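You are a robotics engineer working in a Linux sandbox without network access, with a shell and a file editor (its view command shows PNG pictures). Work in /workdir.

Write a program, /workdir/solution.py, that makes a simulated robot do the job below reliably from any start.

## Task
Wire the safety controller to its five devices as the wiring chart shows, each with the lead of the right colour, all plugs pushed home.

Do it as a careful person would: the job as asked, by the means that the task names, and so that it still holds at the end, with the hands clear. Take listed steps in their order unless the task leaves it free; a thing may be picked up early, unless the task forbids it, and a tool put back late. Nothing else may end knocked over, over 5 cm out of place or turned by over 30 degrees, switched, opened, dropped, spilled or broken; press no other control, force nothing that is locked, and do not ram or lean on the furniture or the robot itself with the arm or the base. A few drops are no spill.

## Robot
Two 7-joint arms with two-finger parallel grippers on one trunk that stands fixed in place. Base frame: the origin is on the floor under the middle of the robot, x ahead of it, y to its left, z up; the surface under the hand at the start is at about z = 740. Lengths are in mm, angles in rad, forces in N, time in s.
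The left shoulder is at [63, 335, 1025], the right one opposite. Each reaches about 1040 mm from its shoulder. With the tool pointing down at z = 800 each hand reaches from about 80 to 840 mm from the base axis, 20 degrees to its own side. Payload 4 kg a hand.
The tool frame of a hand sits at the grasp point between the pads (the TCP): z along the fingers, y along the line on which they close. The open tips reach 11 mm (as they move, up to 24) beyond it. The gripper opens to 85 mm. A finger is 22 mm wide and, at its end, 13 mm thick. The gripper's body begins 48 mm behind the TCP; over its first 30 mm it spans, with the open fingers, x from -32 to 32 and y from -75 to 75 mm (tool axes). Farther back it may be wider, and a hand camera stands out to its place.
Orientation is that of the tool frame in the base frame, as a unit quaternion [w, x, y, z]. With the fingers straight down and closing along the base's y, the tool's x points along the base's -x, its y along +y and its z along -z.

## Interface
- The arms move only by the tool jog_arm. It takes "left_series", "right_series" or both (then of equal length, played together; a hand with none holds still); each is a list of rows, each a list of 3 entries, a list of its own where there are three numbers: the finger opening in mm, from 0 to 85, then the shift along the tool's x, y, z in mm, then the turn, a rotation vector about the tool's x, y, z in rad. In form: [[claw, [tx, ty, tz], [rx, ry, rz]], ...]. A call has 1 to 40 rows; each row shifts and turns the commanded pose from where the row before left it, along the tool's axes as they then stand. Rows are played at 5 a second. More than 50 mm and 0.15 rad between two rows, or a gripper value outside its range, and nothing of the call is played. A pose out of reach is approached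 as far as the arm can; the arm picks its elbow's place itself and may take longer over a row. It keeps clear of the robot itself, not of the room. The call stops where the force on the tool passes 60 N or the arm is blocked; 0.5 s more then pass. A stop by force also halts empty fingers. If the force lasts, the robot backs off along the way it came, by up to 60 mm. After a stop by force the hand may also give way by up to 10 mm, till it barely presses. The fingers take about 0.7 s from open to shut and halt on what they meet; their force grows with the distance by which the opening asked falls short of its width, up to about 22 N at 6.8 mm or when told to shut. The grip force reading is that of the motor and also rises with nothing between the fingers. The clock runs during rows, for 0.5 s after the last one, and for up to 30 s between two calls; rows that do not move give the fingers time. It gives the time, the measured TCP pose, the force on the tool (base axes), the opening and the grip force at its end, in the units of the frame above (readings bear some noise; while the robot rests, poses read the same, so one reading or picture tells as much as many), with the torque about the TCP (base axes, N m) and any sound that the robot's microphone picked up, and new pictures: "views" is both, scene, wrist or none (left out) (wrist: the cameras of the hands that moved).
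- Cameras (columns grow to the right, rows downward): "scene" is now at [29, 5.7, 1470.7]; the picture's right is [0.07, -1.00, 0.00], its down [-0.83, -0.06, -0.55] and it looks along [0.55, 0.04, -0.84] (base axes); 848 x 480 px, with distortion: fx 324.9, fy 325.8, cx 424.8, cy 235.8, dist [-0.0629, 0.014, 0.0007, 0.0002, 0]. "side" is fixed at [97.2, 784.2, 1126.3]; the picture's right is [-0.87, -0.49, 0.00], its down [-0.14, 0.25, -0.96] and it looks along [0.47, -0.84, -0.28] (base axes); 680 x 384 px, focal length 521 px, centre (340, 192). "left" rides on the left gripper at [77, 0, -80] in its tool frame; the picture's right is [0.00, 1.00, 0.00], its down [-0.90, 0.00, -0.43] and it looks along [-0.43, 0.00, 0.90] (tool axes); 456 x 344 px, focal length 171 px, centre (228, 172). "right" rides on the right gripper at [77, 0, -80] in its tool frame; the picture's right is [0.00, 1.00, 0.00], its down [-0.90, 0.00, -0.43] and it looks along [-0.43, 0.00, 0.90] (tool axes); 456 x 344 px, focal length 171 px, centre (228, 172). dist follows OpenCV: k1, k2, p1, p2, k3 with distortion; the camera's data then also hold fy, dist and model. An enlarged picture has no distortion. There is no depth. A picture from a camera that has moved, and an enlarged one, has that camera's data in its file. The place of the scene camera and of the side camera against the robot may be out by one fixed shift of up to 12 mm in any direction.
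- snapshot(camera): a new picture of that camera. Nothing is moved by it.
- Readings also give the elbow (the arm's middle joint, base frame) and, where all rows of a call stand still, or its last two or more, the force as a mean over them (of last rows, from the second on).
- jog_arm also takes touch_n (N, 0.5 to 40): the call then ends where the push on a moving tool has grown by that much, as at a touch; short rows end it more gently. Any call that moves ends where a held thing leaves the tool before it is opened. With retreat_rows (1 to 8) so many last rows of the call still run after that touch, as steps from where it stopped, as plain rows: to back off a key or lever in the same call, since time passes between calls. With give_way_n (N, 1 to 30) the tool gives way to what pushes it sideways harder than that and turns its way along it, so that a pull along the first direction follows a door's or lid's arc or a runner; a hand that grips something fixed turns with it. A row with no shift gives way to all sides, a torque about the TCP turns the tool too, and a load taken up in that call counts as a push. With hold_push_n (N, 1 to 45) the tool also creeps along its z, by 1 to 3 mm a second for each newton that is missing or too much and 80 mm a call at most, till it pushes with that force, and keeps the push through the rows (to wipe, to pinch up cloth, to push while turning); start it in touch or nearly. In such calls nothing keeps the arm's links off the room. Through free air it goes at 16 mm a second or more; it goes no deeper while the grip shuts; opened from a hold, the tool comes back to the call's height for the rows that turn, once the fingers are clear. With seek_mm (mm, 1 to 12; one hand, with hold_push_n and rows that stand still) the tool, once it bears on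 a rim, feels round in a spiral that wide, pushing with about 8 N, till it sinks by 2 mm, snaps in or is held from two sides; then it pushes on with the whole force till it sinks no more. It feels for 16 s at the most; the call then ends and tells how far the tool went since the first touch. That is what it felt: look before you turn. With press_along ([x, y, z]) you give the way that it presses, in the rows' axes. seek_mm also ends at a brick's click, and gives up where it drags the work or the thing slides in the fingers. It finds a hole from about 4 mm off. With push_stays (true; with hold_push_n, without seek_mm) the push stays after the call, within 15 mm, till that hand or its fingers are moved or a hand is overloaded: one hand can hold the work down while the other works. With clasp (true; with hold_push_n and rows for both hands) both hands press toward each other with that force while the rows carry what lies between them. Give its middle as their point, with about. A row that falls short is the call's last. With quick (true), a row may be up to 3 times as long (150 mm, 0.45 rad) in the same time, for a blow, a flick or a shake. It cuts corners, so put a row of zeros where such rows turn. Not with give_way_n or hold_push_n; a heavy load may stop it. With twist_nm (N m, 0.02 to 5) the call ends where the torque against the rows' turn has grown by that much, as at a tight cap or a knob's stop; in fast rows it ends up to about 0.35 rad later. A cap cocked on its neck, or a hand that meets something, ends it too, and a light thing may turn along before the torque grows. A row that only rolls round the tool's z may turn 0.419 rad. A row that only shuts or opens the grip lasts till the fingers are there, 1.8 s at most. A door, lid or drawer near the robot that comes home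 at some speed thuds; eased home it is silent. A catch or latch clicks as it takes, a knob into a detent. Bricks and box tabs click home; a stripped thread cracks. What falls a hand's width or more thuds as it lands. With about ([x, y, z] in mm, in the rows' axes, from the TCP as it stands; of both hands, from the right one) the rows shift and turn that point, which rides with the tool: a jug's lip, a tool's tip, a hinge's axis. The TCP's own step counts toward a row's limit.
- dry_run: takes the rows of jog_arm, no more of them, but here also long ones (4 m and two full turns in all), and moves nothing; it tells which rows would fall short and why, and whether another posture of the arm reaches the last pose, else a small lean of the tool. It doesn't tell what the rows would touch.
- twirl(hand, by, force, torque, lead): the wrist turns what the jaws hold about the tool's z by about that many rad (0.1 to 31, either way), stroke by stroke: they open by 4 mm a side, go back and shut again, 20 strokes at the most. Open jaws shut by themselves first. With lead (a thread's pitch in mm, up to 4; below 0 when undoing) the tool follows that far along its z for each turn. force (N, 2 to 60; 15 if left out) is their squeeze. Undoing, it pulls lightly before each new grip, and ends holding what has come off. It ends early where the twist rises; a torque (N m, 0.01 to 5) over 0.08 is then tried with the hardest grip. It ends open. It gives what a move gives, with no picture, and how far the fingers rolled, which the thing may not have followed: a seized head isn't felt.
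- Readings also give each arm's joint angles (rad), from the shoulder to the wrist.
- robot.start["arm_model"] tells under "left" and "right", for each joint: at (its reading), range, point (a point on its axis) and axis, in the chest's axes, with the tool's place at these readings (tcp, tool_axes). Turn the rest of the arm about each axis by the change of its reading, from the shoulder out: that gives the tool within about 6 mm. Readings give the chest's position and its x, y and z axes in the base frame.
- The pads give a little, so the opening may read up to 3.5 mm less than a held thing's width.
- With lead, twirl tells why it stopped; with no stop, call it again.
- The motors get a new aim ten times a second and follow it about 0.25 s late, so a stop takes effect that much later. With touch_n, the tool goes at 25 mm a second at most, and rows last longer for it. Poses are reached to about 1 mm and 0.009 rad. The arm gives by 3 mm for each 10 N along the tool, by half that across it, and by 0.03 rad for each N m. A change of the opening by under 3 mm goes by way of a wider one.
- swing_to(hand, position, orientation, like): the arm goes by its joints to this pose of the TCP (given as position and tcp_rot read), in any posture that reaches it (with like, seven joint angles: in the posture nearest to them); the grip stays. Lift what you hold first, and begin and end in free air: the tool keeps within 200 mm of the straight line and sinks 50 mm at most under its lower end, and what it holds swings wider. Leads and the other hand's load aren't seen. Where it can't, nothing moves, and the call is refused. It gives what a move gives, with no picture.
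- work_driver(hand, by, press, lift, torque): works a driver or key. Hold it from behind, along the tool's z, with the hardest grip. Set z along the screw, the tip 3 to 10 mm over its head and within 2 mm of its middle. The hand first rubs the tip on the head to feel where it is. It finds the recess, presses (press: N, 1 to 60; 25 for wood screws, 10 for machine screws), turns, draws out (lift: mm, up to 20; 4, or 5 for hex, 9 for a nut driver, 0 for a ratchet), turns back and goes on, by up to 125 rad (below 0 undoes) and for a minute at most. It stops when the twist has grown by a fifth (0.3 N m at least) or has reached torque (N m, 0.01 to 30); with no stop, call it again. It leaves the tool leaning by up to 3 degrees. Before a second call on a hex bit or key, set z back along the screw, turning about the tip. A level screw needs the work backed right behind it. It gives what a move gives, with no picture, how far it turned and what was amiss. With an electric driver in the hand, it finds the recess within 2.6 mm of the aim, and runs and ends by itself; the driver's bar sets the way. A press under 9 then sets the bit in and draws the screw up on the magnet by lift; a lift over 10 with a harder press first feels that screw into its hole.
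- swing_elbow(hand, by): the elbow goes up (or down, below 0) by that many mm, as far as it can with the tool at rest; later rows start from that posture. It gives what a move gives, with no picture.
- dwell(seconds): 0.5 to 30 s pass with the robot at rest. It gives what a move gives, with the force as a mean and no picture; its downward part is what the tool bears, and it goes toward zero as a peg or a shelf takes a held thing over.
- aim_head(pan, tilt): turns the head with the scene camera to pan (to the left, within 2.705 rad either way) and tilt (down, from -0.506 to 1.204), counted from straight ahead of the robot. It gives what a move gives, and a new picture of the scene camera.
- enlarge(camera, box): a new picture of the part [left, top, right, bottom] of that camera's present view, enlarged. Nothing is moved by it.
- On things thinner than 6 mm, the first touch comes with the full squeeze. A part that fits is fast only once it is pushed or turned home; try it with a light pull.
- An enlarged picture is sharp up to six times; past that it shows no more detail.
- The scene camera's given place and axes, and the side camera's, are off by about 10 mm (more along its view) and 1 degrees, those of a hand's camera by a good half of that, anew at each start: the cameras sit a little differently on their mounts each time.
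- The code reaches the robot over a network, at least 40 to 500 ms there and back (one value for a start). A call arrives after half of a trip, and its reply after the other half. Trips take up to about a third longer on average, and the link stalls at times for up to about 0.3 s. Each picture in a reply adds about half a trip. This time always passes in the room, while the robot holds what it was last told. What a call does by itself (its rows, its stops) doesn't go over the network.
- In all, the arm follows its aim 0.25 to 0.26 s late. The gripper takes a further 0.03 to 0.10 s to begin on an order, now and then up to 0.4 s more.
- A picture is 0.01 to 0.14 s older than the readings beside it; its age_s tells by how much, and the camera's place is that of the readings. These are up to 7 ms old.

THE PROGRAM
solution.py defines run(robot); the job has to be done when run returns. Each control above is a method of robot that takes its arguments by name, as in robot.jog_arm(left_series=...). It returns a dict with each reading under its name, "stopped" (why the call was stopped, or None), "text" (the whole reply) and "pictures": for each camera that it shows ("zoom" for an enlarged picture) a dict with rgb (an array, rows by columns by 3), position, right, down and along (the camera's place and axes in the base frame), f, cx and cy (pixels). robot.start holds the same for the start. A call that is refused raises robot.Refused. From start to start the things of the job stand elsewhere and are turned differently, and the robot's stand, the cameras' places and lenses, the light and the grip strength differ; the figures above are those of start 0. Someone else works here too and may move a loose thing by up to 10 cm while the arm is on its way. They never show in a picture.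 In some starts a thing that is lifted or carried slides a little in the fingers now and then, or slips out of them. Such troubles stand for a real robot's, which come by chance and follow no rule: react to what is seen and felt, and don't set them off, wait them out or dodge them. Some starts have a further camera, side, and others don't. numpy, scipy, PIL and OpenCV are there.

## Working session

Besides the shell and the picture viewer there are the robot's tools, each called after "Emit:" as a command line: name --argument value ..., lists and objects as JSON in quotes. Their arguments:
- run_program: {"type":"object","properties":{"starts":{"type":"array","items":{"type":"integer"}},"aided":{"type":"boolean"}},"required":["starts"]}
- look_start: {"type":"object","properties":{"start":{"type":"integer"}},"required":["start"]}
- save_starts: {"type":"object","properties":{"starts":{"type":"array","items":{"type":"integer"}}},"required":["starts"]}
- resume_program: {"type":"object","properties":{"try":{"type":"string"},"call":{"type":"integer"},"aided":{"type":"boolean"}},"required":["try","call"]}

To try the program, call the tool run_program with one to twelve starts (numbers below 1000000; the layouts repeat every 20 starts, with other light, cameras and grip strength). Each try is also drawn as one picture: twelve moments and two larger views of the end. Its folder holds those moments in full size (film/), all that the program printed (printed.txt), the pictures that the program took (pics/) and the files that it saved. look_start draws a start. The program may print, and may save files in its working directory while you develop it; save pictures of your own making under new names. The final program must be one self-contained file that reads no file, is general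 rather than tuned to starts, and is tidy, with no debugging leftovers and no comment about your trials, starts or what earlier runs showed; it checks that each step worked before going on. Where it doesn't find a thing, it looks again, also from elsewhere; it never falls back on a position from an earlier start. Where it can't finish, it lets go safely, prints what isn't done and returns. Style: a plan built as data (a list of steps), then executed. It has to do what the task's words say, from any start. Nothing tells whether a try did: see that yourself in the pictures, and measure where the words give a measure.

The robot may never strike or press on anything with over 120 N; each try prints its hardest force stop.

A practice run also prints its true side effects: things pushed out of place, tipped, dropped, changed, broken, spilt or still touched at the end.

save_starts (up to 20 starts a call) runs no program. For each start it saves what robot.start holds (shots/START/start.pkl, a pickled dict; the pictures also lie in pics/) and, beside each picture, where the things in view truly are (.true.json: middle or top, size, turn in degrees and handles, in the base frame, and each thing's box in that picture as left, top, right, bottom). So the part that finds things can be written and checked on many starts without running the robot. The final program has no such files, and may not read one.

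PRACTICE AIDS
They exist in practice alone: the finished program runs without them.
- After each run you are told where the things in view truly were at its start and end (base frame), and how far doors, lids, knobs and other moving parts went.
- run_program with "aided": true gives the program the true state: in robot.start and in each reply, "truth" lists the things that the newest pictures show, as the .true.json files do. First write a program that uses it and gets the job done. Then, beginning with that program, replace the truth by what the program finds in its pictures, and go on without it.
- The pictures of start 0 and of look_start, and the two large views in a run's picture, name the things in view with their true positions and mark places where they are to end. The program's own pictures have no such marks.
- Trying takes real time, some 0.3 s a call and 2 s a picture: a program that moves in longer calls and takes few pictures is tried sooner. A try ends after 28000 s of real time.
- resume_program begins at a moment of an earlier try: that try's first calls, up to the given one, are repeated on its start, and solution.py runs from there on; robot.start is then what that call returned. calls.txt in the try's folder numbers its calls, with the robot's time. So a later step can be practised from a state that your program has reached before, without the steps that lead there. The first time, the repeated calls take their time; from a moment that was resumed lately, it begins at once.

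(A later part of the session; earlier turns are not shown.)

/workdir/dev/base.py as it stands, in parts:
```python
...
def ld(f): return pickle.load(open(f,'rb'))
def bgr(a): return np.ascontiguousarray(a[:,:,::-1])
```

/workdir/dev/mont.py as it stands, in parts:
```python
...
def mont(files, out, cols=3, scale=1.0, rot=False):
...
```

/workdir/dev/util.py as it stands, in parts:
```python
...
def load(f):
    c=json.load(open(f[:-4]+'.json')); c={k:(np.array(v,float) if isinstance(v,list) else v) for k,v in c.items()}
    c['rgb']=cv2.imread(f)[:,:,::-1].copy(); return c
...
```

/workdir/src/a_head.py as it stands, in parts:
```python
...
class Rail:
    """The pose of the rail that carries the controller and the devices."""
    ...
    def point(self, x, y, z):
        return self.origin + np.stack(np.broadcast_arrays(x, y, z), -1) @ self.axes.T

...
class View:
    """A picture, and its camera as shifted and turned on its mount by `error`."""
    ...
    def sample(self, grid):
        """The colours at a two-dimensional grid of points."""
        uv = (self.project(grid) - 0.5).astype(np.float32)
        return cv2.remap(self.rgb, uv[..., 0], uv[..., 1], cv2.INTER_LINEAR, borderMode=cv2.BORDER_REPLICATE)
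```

```bash
cd /workdir && cat src/b_rail.py
```

```text
# ---------------------------------------------------------------- the rail and the cameras

FACE_SCALE = 3
CAMERAS = ("scene", "left", "right")
MOUNT_SPREAD = np.array([[10, 10, 15, 0.02, 0.02, 0.02]] + [[6, 6, 12, 0.01, 0.01, 0.01]] * 2)


def round_pattern(radius, bright):
    steps = np.arange(-radius * FACE_SCALE, radius * FACE_SCALE + 1) / FACE_SCALE
    pattern = bright(np.hypot(*np.meshgrid(steps, steps))).astype(np.float32)
    return cv2.GaussianBlur(pattern, (0, 0), 0.6 * FACE_SCALE, borderType=cv2.BORDER_REPLICATE)


HOLE = round_pattern(7, lambda r: r > 4.7)
RING = round_pattern(12, lambda r: (r > 7.2) & (r < 9.7))


def face_picture(view, rail, y, z, half_width, half_height, scale=FACE_SCALE):
    """A grey picture of the devices' front around (y, z), as seen square on."""
    ys = y - np.arange(-half_width * scale, half_width * scale + 1) / scale
    zs = z - np.arange(-half_height * scale, half_height * scale + 1) / scale
    return view.sample(rail.point(0.0, *np.meshgrid(ys, zs)))[..., :2].mean(-1).astype(np.float32)


def pattern_match(view, rail, pattern, y, z, half_width, half_height):
    radius = len(pattern) // 2 // FACE_SCALE
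    picture = face_picture(view, rail, y, z, half_width + radius, half_height + radius)
    return cv2.matchTemplate(picture, pattern, cv2.TM_CCOEFF_NORMED)


def summit(score):
    """The best score, and its (y, z) from the middle of the map."""
    i, j = np.add(np.unravel_index(score[1:-1, 1:-1].argmax(), np.subtract(score.shape, 2)), 1)
    fine = [np.clip((a - c) / min(2 * (a - 2 * b + c), -1e-6), -0.5, 0.5)
            for a, b, c in (score[i, j - 1:j + 2], score[i - 1:i + 2, j])]
    return score[i, j], ((np.array(score.shape[::-1]) - 1) / 2 - [j, i] - fine) / FACE_SCALE


def controller_guess(view):
    """A rough rail pose from the largest yellow patch, or None."""
    hue, saturation, value = cv2.split(cv2.cvtColor(view.rgb, cv2.COLOR_RGB2HSV))
    mask = ((hue > 14) & (hue < 38) & (saturation > 110) & (value > 35)).astype(np.uint8)
    mask = cv2.morphologyEx(mask, cv2.MORPH_CLOSE, np.ones((3, 3)))
    mask = cv2.morphologyEx(mask, cv2.MORPH_OPEN, np.ones((7, 7)))
    count, labels, stats, middles = cv2.connectedComponentsWithStats(mask)
    if count < 2:
        return None
    best = 1 + stats[1:, cv2.CC_STAT_AREA].argmax()
    level = TABLE_Z + 75
    outline = np.array([view.hit(p, level)[:2] for p in cv2.convexHull(cv2.findNonZero(
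        (labels == best).astype(np.uint8)))[:, 0]], np.float32)
    box = cv2.boxPoints(cv2.minAreaRect(outline))
    side = max(box[1] - box[0], box[2] - box[1], key=np.linalg.norm)
    if not 150 < np.linalg.norm(side) < 270:
        return None
    yaw = np.arctan(-side[0] / side[1])
    middle = view.hit(middles[best], level) - 22 * heading(yaw)
    return Rail([middle[0], middle[1], TABLE_Z + SOCKET_HEIGHT, yaw])


def socket_row_shift(view, rail, reach=60):
    """How far (x, y, z) the whole row of sockets is seen from where it was expected."""
    best = []
    width = 2 * reach * FACE_SCALE + 1
    starts = ((SOCKET_Y[1] - SOCKET_Y[1:-1]) * FACE_SCALE).astype(int)
    middle, half = (SOCKET_Y[1] + SOCKET_Y[-2]) / 2, (SOCKET_Y[1] - SOCKET_Y[-2]) / 2
    for depth in range(-30, 31, 6):
        moved = Rail([*rail.point(depth, 0.0, 0.0), rail.yaw])
        score = np.clip(pattern_match(view, moved, HOLE, middle, 0, half + reach, reach), 0, 1) ** 3
        score = cv2.GaussianBlur(cv2.dilate(score, np.ones((11, 11))), (0, 0), 3)
        total, shift = summit(sum(score[:, s:s + width] for s in starts))
        best.append((total, depth, *shift))
    return np.array(max(best)[1:])


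def sockets_seen(view, rail, reach):
    """{socket: pixel} for the empty sockets found within reach of their expected place."""
    found = {}
    for k, y in enumerate(SOCKET_Y):
        if view.shows(rail.socket(k), 12):
            pattern, least = (RING, 0.72) if k in DARK_FACES else (HOLE, 0.82)
            score, offset = summit(pattern_match(view, rail, pattern, y, 0.0, reach, reach))
            if score > least:
                found[k] = view.project(rail.point(0.0, y + offset[0], offset[1]))
    return found


class Survey:
    """Fits the rail's pose and the cameras' mounting errors to the sockets seen in many pictures."""

    def __init__(self, rail):
        self.rail = rail
        self.errors = np.zeros((len(CAMERAS), 6))
        self.shots = []
        self.misfit = 0.0

    def view(self, camera, picture):
        return View(picture, self.errors[CAMERAS.index(camera)])

    def sightings(self, camera):
        return [len(found) for name, _, found in self.shots if name == camera]

    def add(self, camera, picture):
        view, rail = self.view(camera, picture), self.rail
        if not self.sightings(camera):
            rail = Rail([*rail.point(*socket_row_shift(view, rail)), rail.yaw])
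        found = sockets_seen(view, rail, 9)
        if len(found) >= (2 if self.sightings(camera) else 7):
            self.shots.append((camera, picture, found))
            self._fit()

    def polish(self):
        self.shots = [(camera, picture, sockets_seen(self.view(camera, picture), self.rail, 3))
                      for camera, picture, _ in self.shots]
        self.shots = [shot for shot in self.shots if shot[2]]
        self._fit()

    def _misses(self, x):
        rail, errors = Rail(x[:4]), x[4:].reshape(-1, 6)
        misses = []
        for camera, picture, found in self.shots:
            view = View(picture, errors[CAMERAS.index(camera)])
            points = rail.point(0.0, SOCKET_Y[list(found)], 0.0)
            mm = np.linalg.norm(points - view.position, axis=1, keepdims=True) / view.f
            misses.append(((view.project(points) - list(found.values())) * mm).ravel()
                          / (0.6 if camera == "scene" else 0.3))
        return np.concatenate(misses)

    def _fit(self):
        def cost(x):
            height = (x[2] - TABLE_Z - SOCKET_HEIGHT) / 1.0
            return np.concatenate([self._misses(x), x[4:] / MOUNT_SPREAD.ravel(), [height]])

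        scale = np.concatenate([[1, 1, 1, 0.005], MOUNT_SPREAD.ravel() / 5])
        x = least_squares(cost, np.concatenate([self.rail.pose, self.errors.ravel()]), loss="soft_l1",
                          x_scale=scale, ftol=1e-5, max_nfev=40).x
        self.rail, self.errors = Rail(x[:4]), x[4:].reshape(-1, 6)
        self.misfit = np.median(np.abs(self._misses(x)))
```

```bash
cd /workdir && cat src/c_leads.py && cat src/e_hand.py
```

```text
# ---------------------------------------------------------------- the leads

# Hue, its leeway and the least strength of each colour, in log colour against the table's grey.
HUES = {"red": (-0.45, 0.42, 0.4), "yellow": (0.40, 0.42, 0.45), "green": (1.85, 0.55, 0.17), "blue": (3.21, 0.5, 0.33)}
COLOURS = (*HUES, "white")
LYING = PLUG_HALF - SOCKET_HEIGHT
CABLE_STEP = 5.0

# Points on a plug's outline: along, across, outward normal, half the height of the edge there, weight.
OUTLINE = np.array(
    [(s, side * 8.0, 0, side, 5.5, 1.0) for side in (-1, 1) for s in np.arange(-14.5, 9, 2.5)]
    + [(-17.5, side * 6.0, -0.9, side * 0.44, 5.0, 1.5) for side in (-1, 1)]
    + [(11.0, side * 6.5, 0.8, side * 0.6, 5.0, 1.0) for side in (-1, 1)]
    + [(12.0, t, 1, 0, 5.0, 0.7) for t in (-3, 0, 3)]
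    + [(s, side * (9.0 + 0.2 * s), -0.2, side * 0.98, 1.0, 1.0) for side in (-1, 1) for s in (-21.5, -24, -26.5)]
    + [(s, side * 2.6, 0, side, 0.5, 0.7) for side in (-1, 1) for s in range(-31, -44, -3)])
NOSE = np.array([(s, side * 4.0, 0, side, 1.0, 1.0) for side in (-1, 1) for s in (20, 23, 26)]
                + [(NOSE_TIP, t, 1, 0, 3.0, 1.0) for t in (-2, 0, 2)])
INSIDE = np.array([(s, t) for s in range(-14, 10, 3) for t in (-5, 0, 5)], float)

Plug = namedtuple("Plug", "colour place yaw score")


def disc(size):
    return cv2.getStructuringElement(cv2.MORPH_ELLIPSE, (size, size))


def blurred(picture, sigma):
    return cv2.GaussianBlur(picture, (0, 0), sigma)


def placed(shape, place, yaw):
    """The points of a flat shape, turned by yaw and moved to place; both may be arrays."""
    c, s = np.cos(yaw)[..., None], np.sin(yaw)[..., None]
    return np.asarray(place)[..., None, :] + np.stack(
        [c * shape[..., 0] - s * shape[..., 1], s * shape[..., 0] + c * shape[..., 1]], -1)


def slopes(picture):
    """The gradient, levelled off at one."""
    slope = np.array(np.gradient(blurred(picture, 0.7)))
    return slope / np.hypot(np.hypot(*slope), 1.0)


def log_colour(rgb):
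    """Brightness and the two axes of colour, on a log scale."""
    r, g, b = np.moveaxis(np.log(rgb + np.float32(6)), -1, 0)
    return (r + g + b) / 3, np.stack([(r - b) / 2 ** 0.5, (2 * g - r - b) / 6 ** 0.5], -1)


def colour_shares(tint):
    """For each of the four strong colours, a map from 0 to 1 of where it is."""
    strength, hue = np.hypot(tint[..., 0], tint[..., 1]), np.arctan2(tint[..., 1], tint[..., 0])
    return {name: np.clip(strength / least - 0.5, 0, 1) * (np.abs(wrapped(hue - middle)) < leeway)
            for name, (middle, leeway, least) in HUES.items()}


class Ground:
    """A plan view of one level of the rail frame, one pixel to the mm, and the leads in it."""

    def __init__(self, views, rail, xs, ys, level=LYING):
        self.corner = np.array([xs[0], ys[0]], float)
        self.eye = rail.local(views[0].position) - [0, 0, level]
        x, y = np.meshgrid(np.arange(*xs), np.arange(*ys), indexing="ij")
        grid = rail.point(x, y, level)
        rgb, self.seen = views[0].sample(grid).astype(np.float32), views[0].shows(grid, 1)
        for view in views[1:]:
            more, shown = view.sample(grid).astype(np.float32), view.shows(grid, 1)
            both, new = shown & self.seen, shown & ~self.seen
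            rgb[new] = more[new] * np.median((rgb[both] + 1) / (more[both] + 1), axis=0)
            self.seen |= shown
        light, tint = log_colour(blurred(rgb, 0.6))
        tint -= np.median(tint[self.seen & (x < -20)][::7], axis=0)
        self.share = {name: share * self.seen for name, share in colour_shares(tint).items()}
        self.coloured = np.max(list(self.share.values()), axis=0)
        plain = self.seen & (cv2.dilate(self.coloured, disc(3)) < 0.5)
        pale = light / 0.12 + tint[..., 0] / 0.05
        around = median_filter(pale[1::3, 1::3], footprint=np.indices((21, 21)).prod(0) % 2, mode="mirror")
        pale = np.maximum(pale - cv2.resize(around, pale.shape[::-1]), (rgb.min(-1) - 215) / 20).clip(0, 1) * plain
        self.share["white"] = pale * (cv2.morphologyEx(light, cv2.MORPH_TOPHAT, disc(27)) / 0.15).clip(0, 1)
        self.cable = dict(self.share)
        self.cable["white"] = pale * (cv2.morphologyEx(light, cv2.MORPH_TOPHAT, disc(9)) / 0.15 - 0.2).clip(0, 1)
        self.relief = slopes(light / 0.03)
        self.rgb = rgb

    def at(self, picture, points):
        index = np.moveaxis(points - self.corner, -1, 0)
        return map_coordinates(picture, index, order=1, mode="constant", output=np.float32)

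    def foreign(self, colour):
        """Where the leads of the other colours are."""
        return np.max([there for name, there in self.cable.items() if name != colour], axis=0)

    def _edges(self, outline, slope, hidden, poses):
        """How well the picture's slopes point into an outline, and how far each of its points is hidden."""
        place, yaw = poses[..., :2], poses[..., 2]
        normals = placed(outline[:, 2:4], np.zeros(2), yaw)
        slant = (place - self.eye[:2])[..., None, :] / self.eye[2]
        points = placed(outline[:, :2], place, yaw)
        points += normals * (np.abs((normals * slant).sum(-1)) * outline[:, 4])[..., None]
        return (-self.at(slope[0], points) * normals[..., 0] - self.at(slope[1], points) * normals[..., 1],
                self.at(hidden, points))

    def plugs(self, colour, near=None, reach=0.0):
        """The likely plugs of a colour, best first."""
        slope = self.relief if colour == "white" else slopes(self.share[colour] / 0.08)
        foreign = self.foreign(colour)
        hidden = cv2.dilate(foreign, disc(3))
        filled = np.maximum(self.share[colour], 0.7 * cv2.dilate(foreign, disc(5)))
        own = self.share[colour]
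        cable = np.maximum(blurred(self.cable[colour], 1.0), 0.5 * foreign)

        def score(poses):
            body, covered = self._edges(OUTLINE, slope, hidden, poses)
            body = np.average(np.maximum(body, 1.4 * covered - 1), -1, OUTLINE[:, 5])
            nose = np.abs(self._edges(NOSE, self.relief, hidden, poses)[0]).mean(-1)
            inside = placed(INSIDE, poses[..., :2], poses[..., 2])
            return (0.8 * body + 0.2 * nose) * np.minimum(self.at(filled, inside).mean(-1),
                                                          2 * self.at(own, inside).mean(-1))

        blobs = blurred(filled, 3.5) + 0.3 * blurred(own, 3.5)
        peaks = np.argwhere((blobs > 0.9) & (blobs >= cv2.dilate(blobs, np.ones((9, 9)))))
        seeds = []
        for seed in peaks[np.argsort(-blobs[tuple(peaks.T)])] + self.corner:
            if ((seed[0] < -15 if near is None else np.linalg.norm(seed - near) < reach)
                    and all(np.linalg.norm(seed - other) > 10 for other in seeds)):
                seeds.append(seed)
        found = []
        for seed in seeds[:14]:
            yaws = np.arange(-np.pi, np.pi, np.pi / 18)
            places = placed(np.array(list(product((-6.0, -2, 2, 6, 10, 14), (-3, -1, 1, 3)))), seed, yaws)
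            poses = np.dstack([places, np.broadcast_to(yaws[:, None], places.shape[:2])]).reshape(-1, 3)
            scores = score(poses)
            forward = np.cos(poses[:, 2] - poses[scores.argmax(), 2])
            for way in (forward > 0, forward < 0):
                pose = poses[way][scores[way].argmax()]
                for step in (2.0, 1.0, 1.0, 0.5, 0.25):
                    tries = pose + step * np.array(list(product((-1, 0, 1), repeat=3))) * [1, 1, 0.04]
                    fits = score(tries)
                    pose = tries[fits.argmax()]
                if fits.max() > 0.3:
                    plug = Plug(colour, pose[:2], wrapped(pose[2]), 0.0)
                    held = np.sort(self.at(cable, self._follow(cable, plug, 50.0)[1:]))[:6].mean()
                    found.append(plug._replace(score=fits.max() * min(1.0, 0.4 + held)))
        kept = []
        for plug in sorted(found, key=lambda plug: -plug.score):
            body = placed(INSIDE, plug.place, plug.yaw)
            if all(cdist(body, placed(INSIDE, other.place, other.yaw)).min() > 3 for other in kept):
                kept.append(plug)
        return kept

    def _follow(self, cable, plug, length):
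        paths = (plug.place - NOSE_TIP * heading(plug.yaw)[:2])[None, None]
        yaws, scores = np.array([plug.yaw]), np.zeros(1)
        bends = np.linspace(-0.3, 0.3, 9)
        for _ in range(int(length / CABLE_STEP)):
            yaws = yaws[:, None] + bends
            ends = paths[:, -1:] - CABLE_STEP * np.stack([np.cos(yaws), np.sin(yaws)], -1)
            scores = scores[:, None] + self.at(cable, ends) - 4 * bends ** 2
            best = np.unravel_index(np.argsort(-scores, axis=None)[:150], scores.shape)
            paths, yaws, scores = np.concatenate([paths[best[0]], ends[best][:, None]], 1), yaws[best], scores[best]
        return paths[0]

    def trace(self, plug, length):
        """Points along the cable, from the plug's tail on, as far as it can be followed."""
        cable = np.maximum(blurred(self.cable[plug.colour], 1.0), 0.5 * self.foreign(plug.colour))
        path = self._follow(cable, plug, length)
        lost = np.convolve(self.at(cable, path) < 0.25, np.ones(3), "valid") >= 3
        return path[:max(lost.argmax(), 6)] if lost.any() else path


# ---------------------------------------------------------------- the hands

ELBOW_OUT = [-0.9, 0.6, -1.5, 1.7, 0.6, 1.45, 2.3]
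PARK = np.array([330.0, 460.0, 1080.0])
OPEN = 85.0


class Hand:
    """One arm. `aim` and `aim_axes` are where its tool would rest with no load on it."""

    def __init__(self, robot, side):
        self.robot, self.side = robot, side
        self.reply = robot.start
        self.aim, self.aim_axes = self.position, self.axes
        self.opening = min(self.width, OPEN)
        self.home = PARK * [1, SIDES[side], 1], tool_axes(0.2 * SIDES[side], 0.0)
        self.parked = False

    def reading(self, name):
        return self.reply[f"{self.side}_{name}"]

    @property
    def position(self):
        return np.array(self.reading("position"), float)

    @property
    def axes(self):
        return Rotation.from_quat(np.roll(self.reading("tcp_rot"), -1)).as_matrix()

    @property
    def width(self):
        return self.reading("width")

    @property
    def force(self):
        return np.array(self.reply.get(f"{self.side}_mean force", self.reading("ft_force")), float)

    def rows(self, path, step):
        """Rows that lead from the present aim through the poses of the path."""
        rows, position, axes = [], self.aim, self.aim_axes
        for goal, goal_axes in path:
            shift, spin = goal - position, turn_between(axes, goal_axes)
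            count = int(max(1, np.ceil(np.linalg.norm(shift) / step), np.ceil(np.linalg.norm(spin) / min(0.12, step / 150))))
            for i in range(count):
                now = axes @ turn(spin * i / count)
                rows.append([float(self.opening), (now.T @ shift / count).tolist(), (spin / count).tolist()])
            position, axes = goal, goal_axes
        return rows

    def still(self, count):
        return [[float(self.opening), [0.0] * 3, [0.0] * 3]] * count

    def play(self, rows, **options):
        """Plays rows; returns why they were stopped, or None."""
        self.parked = False
        for first in range(0, len(rows), 40):
            self.reply = self.robot.jog_arm(**{f"{self.side}_series": rows[first:first + 40]}, **options)
            log(self.side, 't', self.reply['clock'], 'p', self.position, 'F', self.force, 'w', self.width, self.reply['stopped'], [l for l in self.reply['text'].split('\n') if l.startswith('heard')], options.get('touch_n', ''))  # DEV
            if self.reply["stopped"]:
                self.aim, self.aim_axes = self.position, self.axes
                return self.reply["stopped"]
        return None

    def follow(self, path, step=40, rest=1, **options):
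        rows = self.rows(path, step) + self.still(rest)
        self.aim, self.aim_axes = path[-1]
        return self.play(rows, **options)

    def move(self, position, axes=None, **options):
        return self.follow([(position, self.aim_axes if axes is None else axes)], **options)

    def travel(self, position, axes=None, **options):
        """A move through free air that has to arrive."""
        stopped = self.move(position, axes, **options)
        if stopped:
            raise Trouble(f"the {self.side} hand was stopped: {stopped}")

    def grip(self, opening):
        self.opening = opening
        self.play(self.still(4))

    def park(self):
        if not self.parked:
            self.travel(*self.home)
            self.parked = True

    def take_posture(self):
        """Parks the hand with the elbow out, which leaves the wrist room to turn both ways."""
        position, axes = self.home
        self.travel(position)
        orientation = np.roll(Rotation.from_matrix(axes).as_quat(), 1)
        self.reply = self.robot.swing_to(hand=self.side, position=position.tolist(),
                                         orientation=orientation.tolist(), like=ELBOW_OUT)
        self.aim, self.aim_axes = position, axes
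        self.parked = True
```

```bash
cd /workdir && cat dev/aided2.py && cat dev/base.py dev/data.py dev/ov.py dev/lg.sh dev/mont.py
```

```text
def enlarged(robot, camera, view, points):
    uv = view.project(points)
    box = np.concatenate([np.clip(uv.min(0), 0, view.size - 20), np.clip(uv.max(0), 20, view.size)])
    return robot.enlarge(camera=camera, box=[int(v) for v in box.round()])

def grasp_pose(point, yaw, pitch, gap=1.5):
    axes = tool_axes(yaw, pitch)
    reach = 24.0 - (PLUG_HALF - gap - 11 * np.sin(pitch)) / np.cos(pitch)
    return point - reach * axes[:, 2], axes, reach

def free(h, *a, **k):
    for _ in range(3):
        st = h.move(*a, **k)
        if not st: return
        log('   free move stopped', st)
    raise Trouble(st)

def sync(h):
    position, axes = h.home
    free(h, position, axes, rest=0)
    t = h.reply['clock']; before = h.position - position
    orientation = np.roll(Rotation.from_matrix(axes).as_quat(), 1)
    h.reply = h.robot.swing_to(hand=h.side, position=position.tolist(), orientation=orientation.tolist(), like=ELBOW_OUT)
    h.aim, h.aim_axes = position, axes; h.parked = True
    log('  sync', round(h.reply['clock'] - t, 2), before, h.position - position)

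def run(robot):
    hands = {s: Hand(robot, s) for s in SIDES}
    for h in hands.values(): h.take_posture()
    full = robot.aim_head(pan=0.0, tilt=0.9)['pictures']['scene']
    rail = controller_guess(View(full)); survey = Survey(rail)
    pic = enlarged(robot, 'scene', View(full), rail.corners([0, 50], [-380, 300], [-50, 90]))['pictures']['zoom']
    survey.add('scene', pic)
    for s, sg in SIDES.items():
        h = hands[s]; y0 = 50 if sg > 0 else -110
        for (dx, dy, dz, yaw, pit) in [(-140, 40 * sg, 130, 0, 0.55), (-90, y0 + 20 * sg, 75, -0.6 * sg, 0.45), (-90, y0 - 50 * sg, 75, 0.5 * sg, 0.45), (-110, y0, 40, 0, 0.8), (-60, y0 + 40 * sg, 60, 0, 0.2)]:
            h.travel(survey.rail.point(dx, dy, dz), tool_axes(yaw, pit), rest=2, views='wrist')
            survey.add(s, h.reply['pictures'][s])
        h.park()
    survey.polish(); rail = survey.rail
    log('rail', rail.pose * [1, 1, 1, 57.3], survey.errors * [1, 1, 1, 57.3, 57.3, 57.3], survey.misfit, [''.join(map(str, f)) for _, _, f in survey.shots])
    fv = survey.view('scene', full)
    chart = enlarged(robot, 'scene', fv, np.array([rail.point(x, y, z) for y in (-270, 190) for x, z in ((70, 20), (250, 310))]))['pictures']['zoom']
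    keep('survey', dict(full=full, chart=chart, shots=survey.shots, errors=survey.errors, pose=rail.pose))
    n = 0; done = []
    X = rail.axes[:, 0]
    def overview():
        nonlocal n
        for h in hands.values():
            if not h.parked: sync(h)
        r = [enlarged(robot, 'scene', fv, np.concatenate([rail.corners([-340, 10], ys, [-50]), rail.corners([0], ys, [35])])) for ys in ([-60, 400], [-460, 0])]
        truth = {(t['name'], tuple(t['centre'])): t for x in r for t in x['truth'] if 'plug' in t['name']}
        keep(f'over{n:02d}', dict(pics=[x['pictures']['zoom'] for x in r], truth=list(truth.values()))); n += 1
        return list(truth.values())
    leads = dict(white=(6, 9), red=(1, 2), blue=(5, 7), green=(4, 8), yellow=(0, 3))
    def curve(ks):
        a, b = SOCKET_Y[list(ks)]; t = np.linspace(0, 1, 60)[:, None]
        for d in np.arange(350, 50, -5):
            P = np.array([[-43, a], [-43 - d, a], [-43 - d, b], [-43, b]])
            c = (1-t)**3*P[0] + 3*t*(1-t)**2*P[1] + 3*t*t*(1-t)*P[2] + t**3*P[3]
            if np.linalg.norm(np.diff(c, axis=0), axis=1).sum() < 430: return c
    truth = overview()
    def cover(a, b):
        ps = [rail.local(np.array(t['centre']))[:2] for t in truth if t['name'].startswith(b)]
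        return sum(np.exp(-(np.linalg.norm(curve(leads[a]) - p, axis=1).min() / 28) ** 2) for p in ps)
    C = {(a, b): cover(a, b) for a in leads for b in leads if a != b}
    order = min(permutations(leads), key=lambda o: sum(C[a, b] for i, a in enumerate(o) for b in o[i + 1:]))
    log('order', order, sum(C[a, b] for i, a in enumerate(order) for b in order[i + 1:]))
    for colour in order:
        todo = list(leads[colour])
        for attempt in range(3):
            if not todo: break
            plugs = sorted([t for t in truth if t['name'].startswith(colour) and rail.local(np.array(t['centre']))[2] < -12], key=lambda t: -t['centre'][1])
            if not plugs: break
            if len(todo) == 2 and len(plugs) == 2:
                i = 0 if np.mean([rail.socket(k)[1] for k in todo]) > np.mean([t['centre'][1] for t in plugs]) else 1
            else: i = 0
            t, k = plugs[i], todo[i]
            if len(todo) == 2: k = min(todo, key=lambda k: abs(rail.socket(k)[1] - t['centre'][1]))
            c = np.array(t['centre']); yaw = wrapped(np.radians(t['yaw'] + 90))
            log('==', colour, k, rail.local(c), t['yaw'] + 90, t['tilt'])
            side = 'left' if c[1] + rail.socket(k)[1] > 0 else 'right'
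            if abs(yaw) > 0.9: side = 'left' if yaw < 0 else 'right'
            h = hands[side]
            try:
                pitch = 0.25
                p, R, reach = grasp_pose(c + GRIP_AT * heading(yaw), yaw, pitch)
                h.opening = 0
                free(h, np.append((c + 37 * X)[:2], rail.table + 190), tool_axes(rail.yaw, 0), views='wrist', rest=2)
                lc = rail.local(c)
                z = enlarged(robot, h.side, survey.view(h.side, h.reply['pictures'][h.side]), rail.corners([lc[0] - 130, lc[0] + 60], [lc[1] - 90, lc[1] + 90], [-42]))
                d = robot.dry_run(**{h.side + '_series': h.rows([(p, R)], 50)}); log('dry', {a: b for a, b in d.items() if a not in ('pictures', 'truth') and not a.startswith(('left', 'right', 'chest'))})
                keep(f'near{n:02d}', dict(side=h.side, pics=[h.reply['pictures'][h.side], z['pictures']['zoom']], truth=z['truth'], target=t))
                again = [u for u in z['truth'] if u['name'] == t['name'] and np.linalg.norm(np.array(u['centre']) - c) < 3]
                if not again: log('  MOVED'); truth = overview(); continue
                lc = rail.local(c)
                if -lc[0] < 15 + 32 * abs(np.cos(yaw)) + 60 * abs(np.sin(yaw)) - 17 * np.cos(yaw): log('  too near'); truth = overview(); break
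                free(h, p + 70 * UP, R, step=25, rest=0)
                st = h.move(p + 17 * UP, step=6, touch_n=5)
                if st: log('  early touch', h.position - p)
                h.grip(26)
                st = h.move(p, step=4, touch_n=6)
                if st: log('  touch', h.position - p)
                h.grip(0)
                if not 14.5 < h.width < 17.5: raise Trouble(f'width {h.width}')
                off = h.axes.T @ (c + GRIP_AT * heading(yaw) - h.position); off[1] = 0
                Rs = tool_axes(rail.yaw, pitch)
                S = rail.point(SEATED_AT + GRIP_AT, SOCKET_Y[k], 0) - Rs @ off
                high = p[2] + (90 if len(todo) == 2 else 130)
                p0 = h.aim
                st = h.follow([(p0 + 50 * UP, R), (np.append(p0[:2] - 20 * X[:2], high), R)], step=20, touch_n=4)
                if st: raise Trouble(st)
                z0 = robot.enlarge(camera=h.side, box=[183, 185, 273, 255])
                st = h.follow([(np.append((S - 45 * X)[:2], high), Rs), (S - 22 * X + 30 * UP, Rs)], step=25, touch_n=4)
                if st: raise Trouble(st)
                st = h.move(S - 17 * X, step=6, touch_n=8)
                if st: raise Trouble(st)
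                z1 = robot.enlarge(camera=h.side, box=[183, 185, 273, 255])
                keep(f'held{n:02d}', dict(side=h.side, pics=[z0['pictures']['zoom'], z1['pictures']['zoom']], truth=[z0['truth'], z1['truth']], target=t, k=k, S=S, pos=h.position, axes=h.axes))
                log('  pre', h.position - S, [(rail.local(np.array(t['centre'])) - [0, SOCKET_Y[k], 0], t['yaw'] + 90, t['tilt']) for t in z1['truth'] if t['name'] == colour + ' plug' and np.linalg.norm(np.array(t['centre']) - S) < 50])
                h.play(h.still(2), hold_push_n=16, seek_mm=5, press_along=(Rs.T @ X).tolist())
                h.aim, h.aim_axes = h.position, h.axes
                snap = 'snap' in h.reply['text']
                log('  depth', rail.local(h.position) - rail.local(S), snap, [l for l in h.reply['text'].split('\n') if 'since' in l])
                if not snap:
                    h.move(h.aim - 30 * X + 30 * UP, step=15)
                    h.follow([(np.append(p0[:2], p0[2] + 90), R), (p0 + 15 * UP, R)], step=25)
                    h.move(p0 + UP, step=4, touch_n=6)
                    raise Trouble('no snap')
                h.grip(22)
                todo.remove(k)
                free(h, h.aim - 60 * h.aim_axes[:, 2], step=15, rest=0)
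            except Trouble as e:
                log('  trouble', e); print(colour, k, str(e)[:60])
                h.grip(26); h.move(h.aim + 80 * UP)
            truth = overview()
    seated = [t for t in truth if abs(rail.local(np.array(t['centre']))[2]) < 3]
    print('seated', len(seated), 'clock', hands['left'].reply['clock'])
import sys, pickle, glob, time
sys.path.insert(0,'/workdir/dev')
from mont import mont
for f in ('a_head','b_rail','c_leads'):
    exec(open(f'/workdir/src/{f}.py').read())
np.set_printoptions(suppress=True, precision=1, linewidth=200)
def ld(f): return pickle.load(open(f,'rb'))
def bgr(a): return np.ascontiguousarray(a[:,:,::-1])
def samples(kind, runs='runs/0[01][19]_*'):
    for r in sorted(glob.glob(runs)):
        if not glob.glob(f'{r}/survey.pkl'): continue
        s=ld(f'{r}/survey.pkl'); rail=Rail(s['pose'])
        for f in sorted(glob.glob(f'{r}/{kind}*.pkl')):
            d=ld(f)
            if kind=='over': views=[View(p,s['errors'][0]) for p in d['pics']]
            else: views=[View(d['pics'][1],s['errors'][CAMERAS.index(d['side'])])]
            truth=[(t['name'].split()[0], rail.local(np.array(t['centre'])), wrapped(np.radians(t['yaw']+90)-rail.yaw), t['tilt']) for t in d['truth'] if 'plug' in t['name']]
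            yield f[5:-4].replace('start',''), rail, views, truth, d
exec(open('/workdir/dev/base.py').read())
def ortho(r,f,step=1.5):
    s=ld(f'runs/{r}/survey.pkl'); rail=Rail(s['pose']); d=ld(f)
    xs=np.arange(45,-360,-step); ys=np.arange(380,-440,-step)
    Y,X=np.meshgrid(ys,xs); G=rail.point(X,Y,-42.)
    vs=[View(p,s['errors'][0]) for p in d['pics']]
    im=bgr(np.where((Y>-30)[...,None],vs[0].sample(G),vs[-1].sample(G)))
    cv2.putText(im,r[4:]+' '+f[-6:-4],(3,im.shape[0]-5),0,0.5,(0,255,255),1)
    return im
if __name__=='__main__':
    ims=[]
    for r in sys.argv[1:]:
        r,*sel=r.split(':')
        fs=sorted(glob.glob(f'runs/{r}/over*.pkl'))
        if sel: fs=[fs[int(i)] for i in sel[0].split(',')]
        ims+=[ortho(r,f) for f in fs]
    mont(ims,'v/a.png',3)
r=$1; shift
for s in "$@"; do echo "--- $s"; grep -E '^(order|==|  pre|  depth|  trouble|  MOVED|  too|  early|  touch)' runs/${r}_start$s/log.txt | sed -e 's/array//g' -e 's/the [a-z]* tool went since the first touch//' -e "s/[][(),':]//g" | cut -c1-130 | awk '/^==/{printf "\n%s", $0; next} {printf " |%s", $0}' | tr -s ' ' | cut -c1-200; echo; done
import sys, cv2, numpy as np
def mont(files, out, cols=3, scale=1.0, rot=False):
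    ims=[]
    for f in files:
        a=cv2.imread(f) if isinstance(f,str) else f
        if rot and a.shape[1]==456: a=a[::-1,::-1].copy()
        if scale!=1: a=cv2.resize(a,None,fx=scale,fy=scale,interpolation=cv2.INTER_AREA if scale<1 else cv2.INTER_CUBIC)
        if isinstance(f,str): cv2.putText(a,f.split('/')[-1][:-4],(3,14),0,0.45,(0,255,255),1)
        ims.append(a)
    h=max(a.shape[0] for a in ims); w=max(a.shape[1] for a in ims)
    rows=(len(ims)+cols-1)//cols
    M=np.zeros((rows*h,cols*w,3),np.uint8)
    for i,a in enumerate(ims): M[i//cols*h:i//cols*h+a.shape[0], i%cols*w:i%cols*w+a.shape[1]]=a
    cv2.imwrite(out,M)
if __name__=='__main__':
    mont(sys.argv[4:],sys.argv[1],int(sys.argv[2]),float(sys.argv[3]),True)
```

View /workdir/start0/pics/000_scene.png

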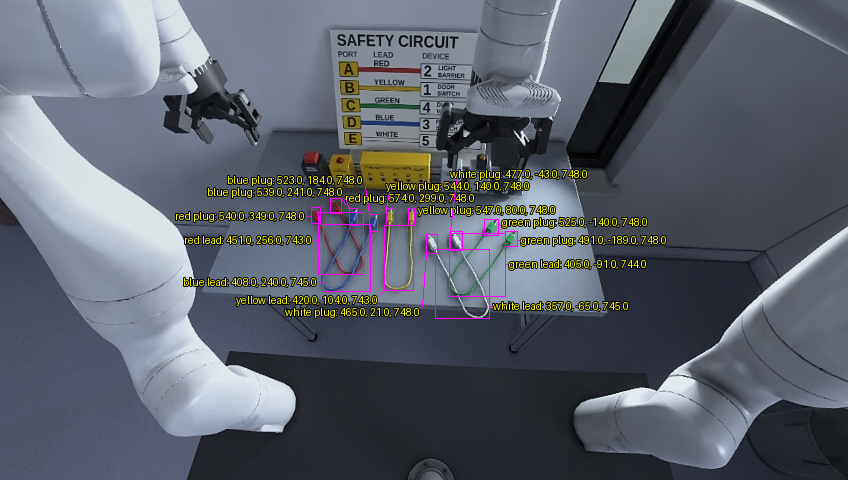

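```bash
cd /workdir && cat > dev/t9.py <<'E'
exec(open('/workdir/dev/base.py').read())
ims=[]
for r in ['009_start0','009_start3','011_start25','011_start36']:
    s=ld(f'runs/{r}/survey.pkl'); ims.append(bgr(s['chart']['rgb'])); print(s['chart']['rgb'].shape, s['pose'])
mont(ims,'v/a.png',2)
E
python dev/t9.py; python - <<'E'
import json
print(json.dumps(json.load(open('/workdir/shots/0/pics/000_scene.true.json')) if False else 0))
E
ls shots/0 shots/0/pics; python - <<'E'
import json,glob
for f in glob.glob('/workdir/shots/0/**/*scene*.true.json',recursive=True):
    d=json.load(open(f))
    for t in (d if isinstance(d,list) else d.get('things',d)):
        if 'plug' not in t['name']: print(t)
E
```

```text
(482, 848, 3) [642.8 131.  789.9   0. ]
(482, 848, 3) [693.   80.1 789.4   0. ]
(482, 848, 3) [592.5 -70.1 789.6  -0. ]
(482, 848, 3) [642.2  30.1 789.9  -0. ]
0
shots/0:
pics
start.pkl

shots/0/pics:
000_left.json
000_left.png
000_left.true.json
000_right.json
000_right.png
000_right.true.json
000_scene.json
000_scene.png
000_scene.true.json
000_side.json
000_side.png
000_side.true.json
{'name': 'red lead', 'centre': [451.0, 256.0, 743.0], 'corners': [[372.0, 236.0, 742.0], [392.0, 196.0, 742.0], [553.0, 284.0, 748.0], [518.0, 335.0, 748.0]], 'top_z': 748.0, 'box': [318, 212, 363, 274]}
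{'name': 'yellow lead', 'centre': [420.0, 104.0, 743.0], 'corners': [[343.0, 126.0, 742.0], [346.0, 76.0, 742.0], [521.0, 79.0, 748.0], [518.0, 139.0, 748.0]], 'top_z': 748.0, 'box': [384, 225, 413, 290]}
{'name': 'green lead', 'centre': [405.0, -91.0, 744.0], 'corners': [[326.0, -57.0, 748.0], [469.0, -174.0, 748.0], [504.0, -125.0, 748.0], [350.0, -30.0, 744.0]], 'top_z': 748.0, 'box': [449, 233, 505, 296]}
{'name': 'blue lead', 'centre': [408.0, 240.0, 745.0], 'corners': [[331.0, 237.0, 743.0], [498.0, 189.0, 748.0], [514.0, 245.0, 748.0], [333.0, 280.0, 742.0]], 'top_z': 748.0, 'box': [323, 224, 370, 291]}
{'name': 'white lead', 'centre': [357.0, -65.0, 745.0], 'corners': [[276.0, -84.0, 741.0], [295.0, -119.0, 742.0], [453.0, -54.0, 748.0], [442.0, 9.0, 748.0]], 'top_z': 748.0, 'box': [435, 249, 489, 318]}
```

View /workdir/v/a.png

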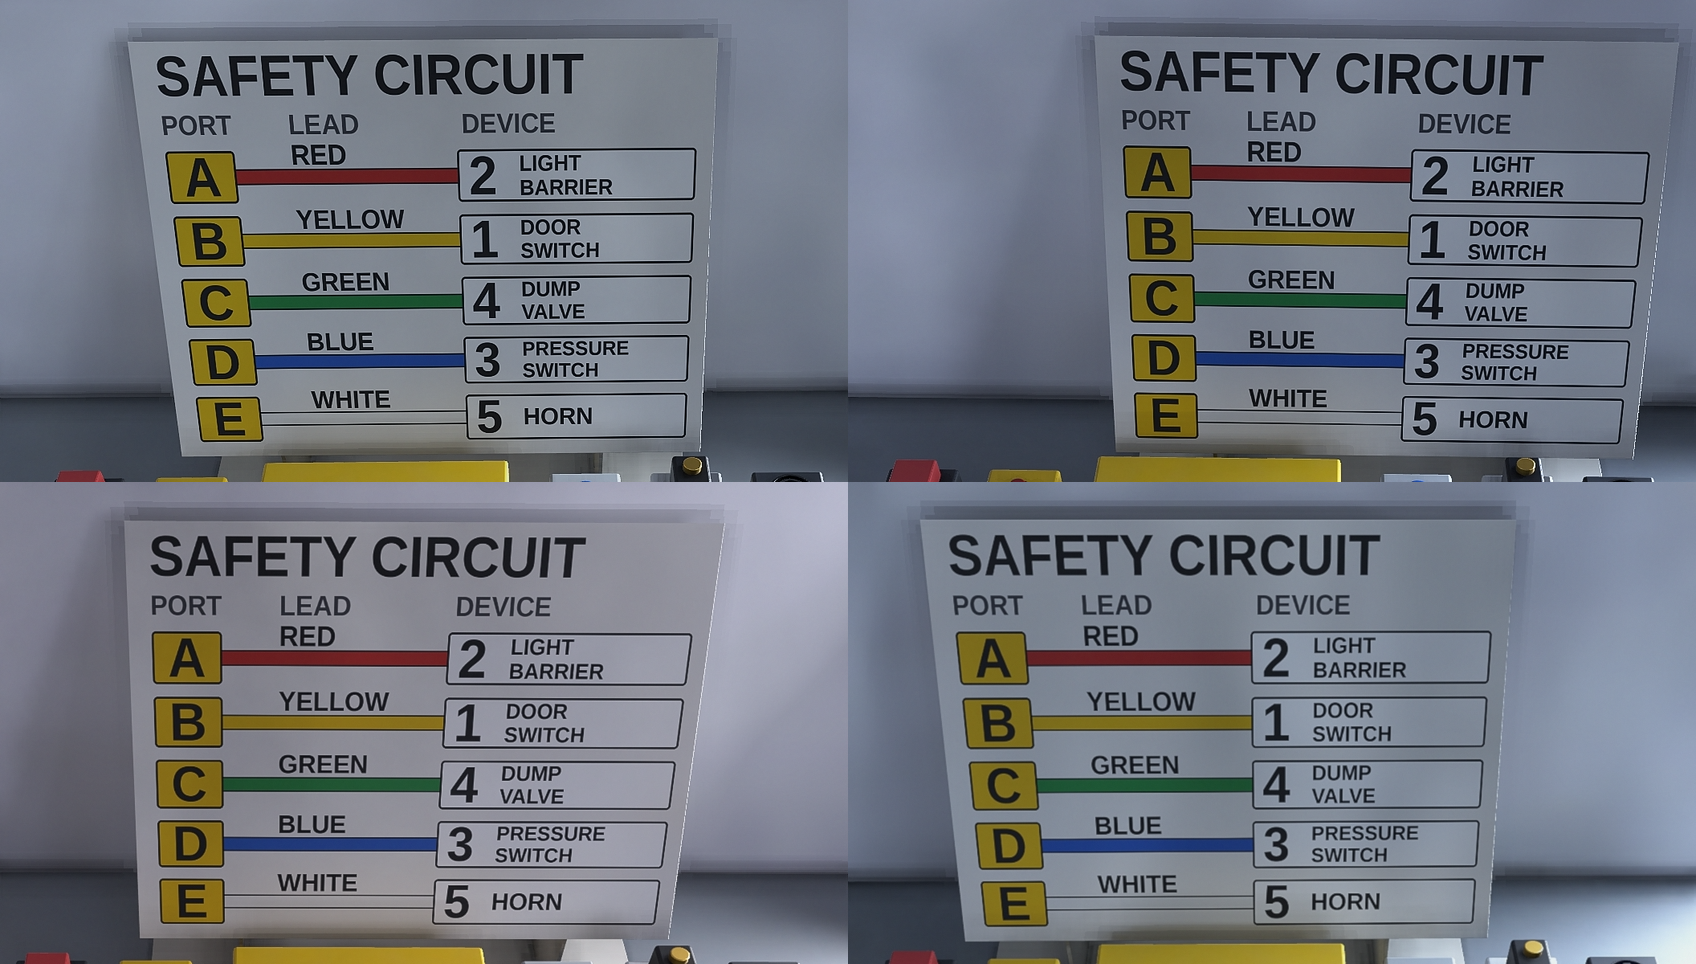

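```bash
cd /workdir && cat > dev/t9.py <<'E'
exec(open('/workdir/dev/base.py').read())
ims=[]
for r in ['009_start0','009_start3','011_start25','011_start36']:
    s=ld(f'runs/{r}/survey.pkl'); rail=Rail(s['pose'])
    cam,pic,_=s['shots'][0]; v=View(pic,s['errors'][0])
    Y,Z=np.meshgrid(np.arange(290,-370,-0.5),np.arange(60,-50,-0.5))
    ims.append(bgr(v.sample(rail.point(0.,Y,Z))))
mont(ims,'v/a.png',1)
ims=[]
for r in ['009_start0','009_start3','011_start25','011_start36']:
    s=ld(f'runs/{r}/survey.pkl'); rail=Rail(s['pose'])
    v=View(s['chart'],s['errors'][0])
    Y,T=np.meshgrid(np.arange(230,-310,-1.),np.arange(340,0,-1.))
    ims.append(bgr(v.sample(rail.point(100+0.4*T,Y,30+T*0.92))))
mont(ims,'v/b.png',2)
E
python dev/t9.py
```

```text
(no output)
```

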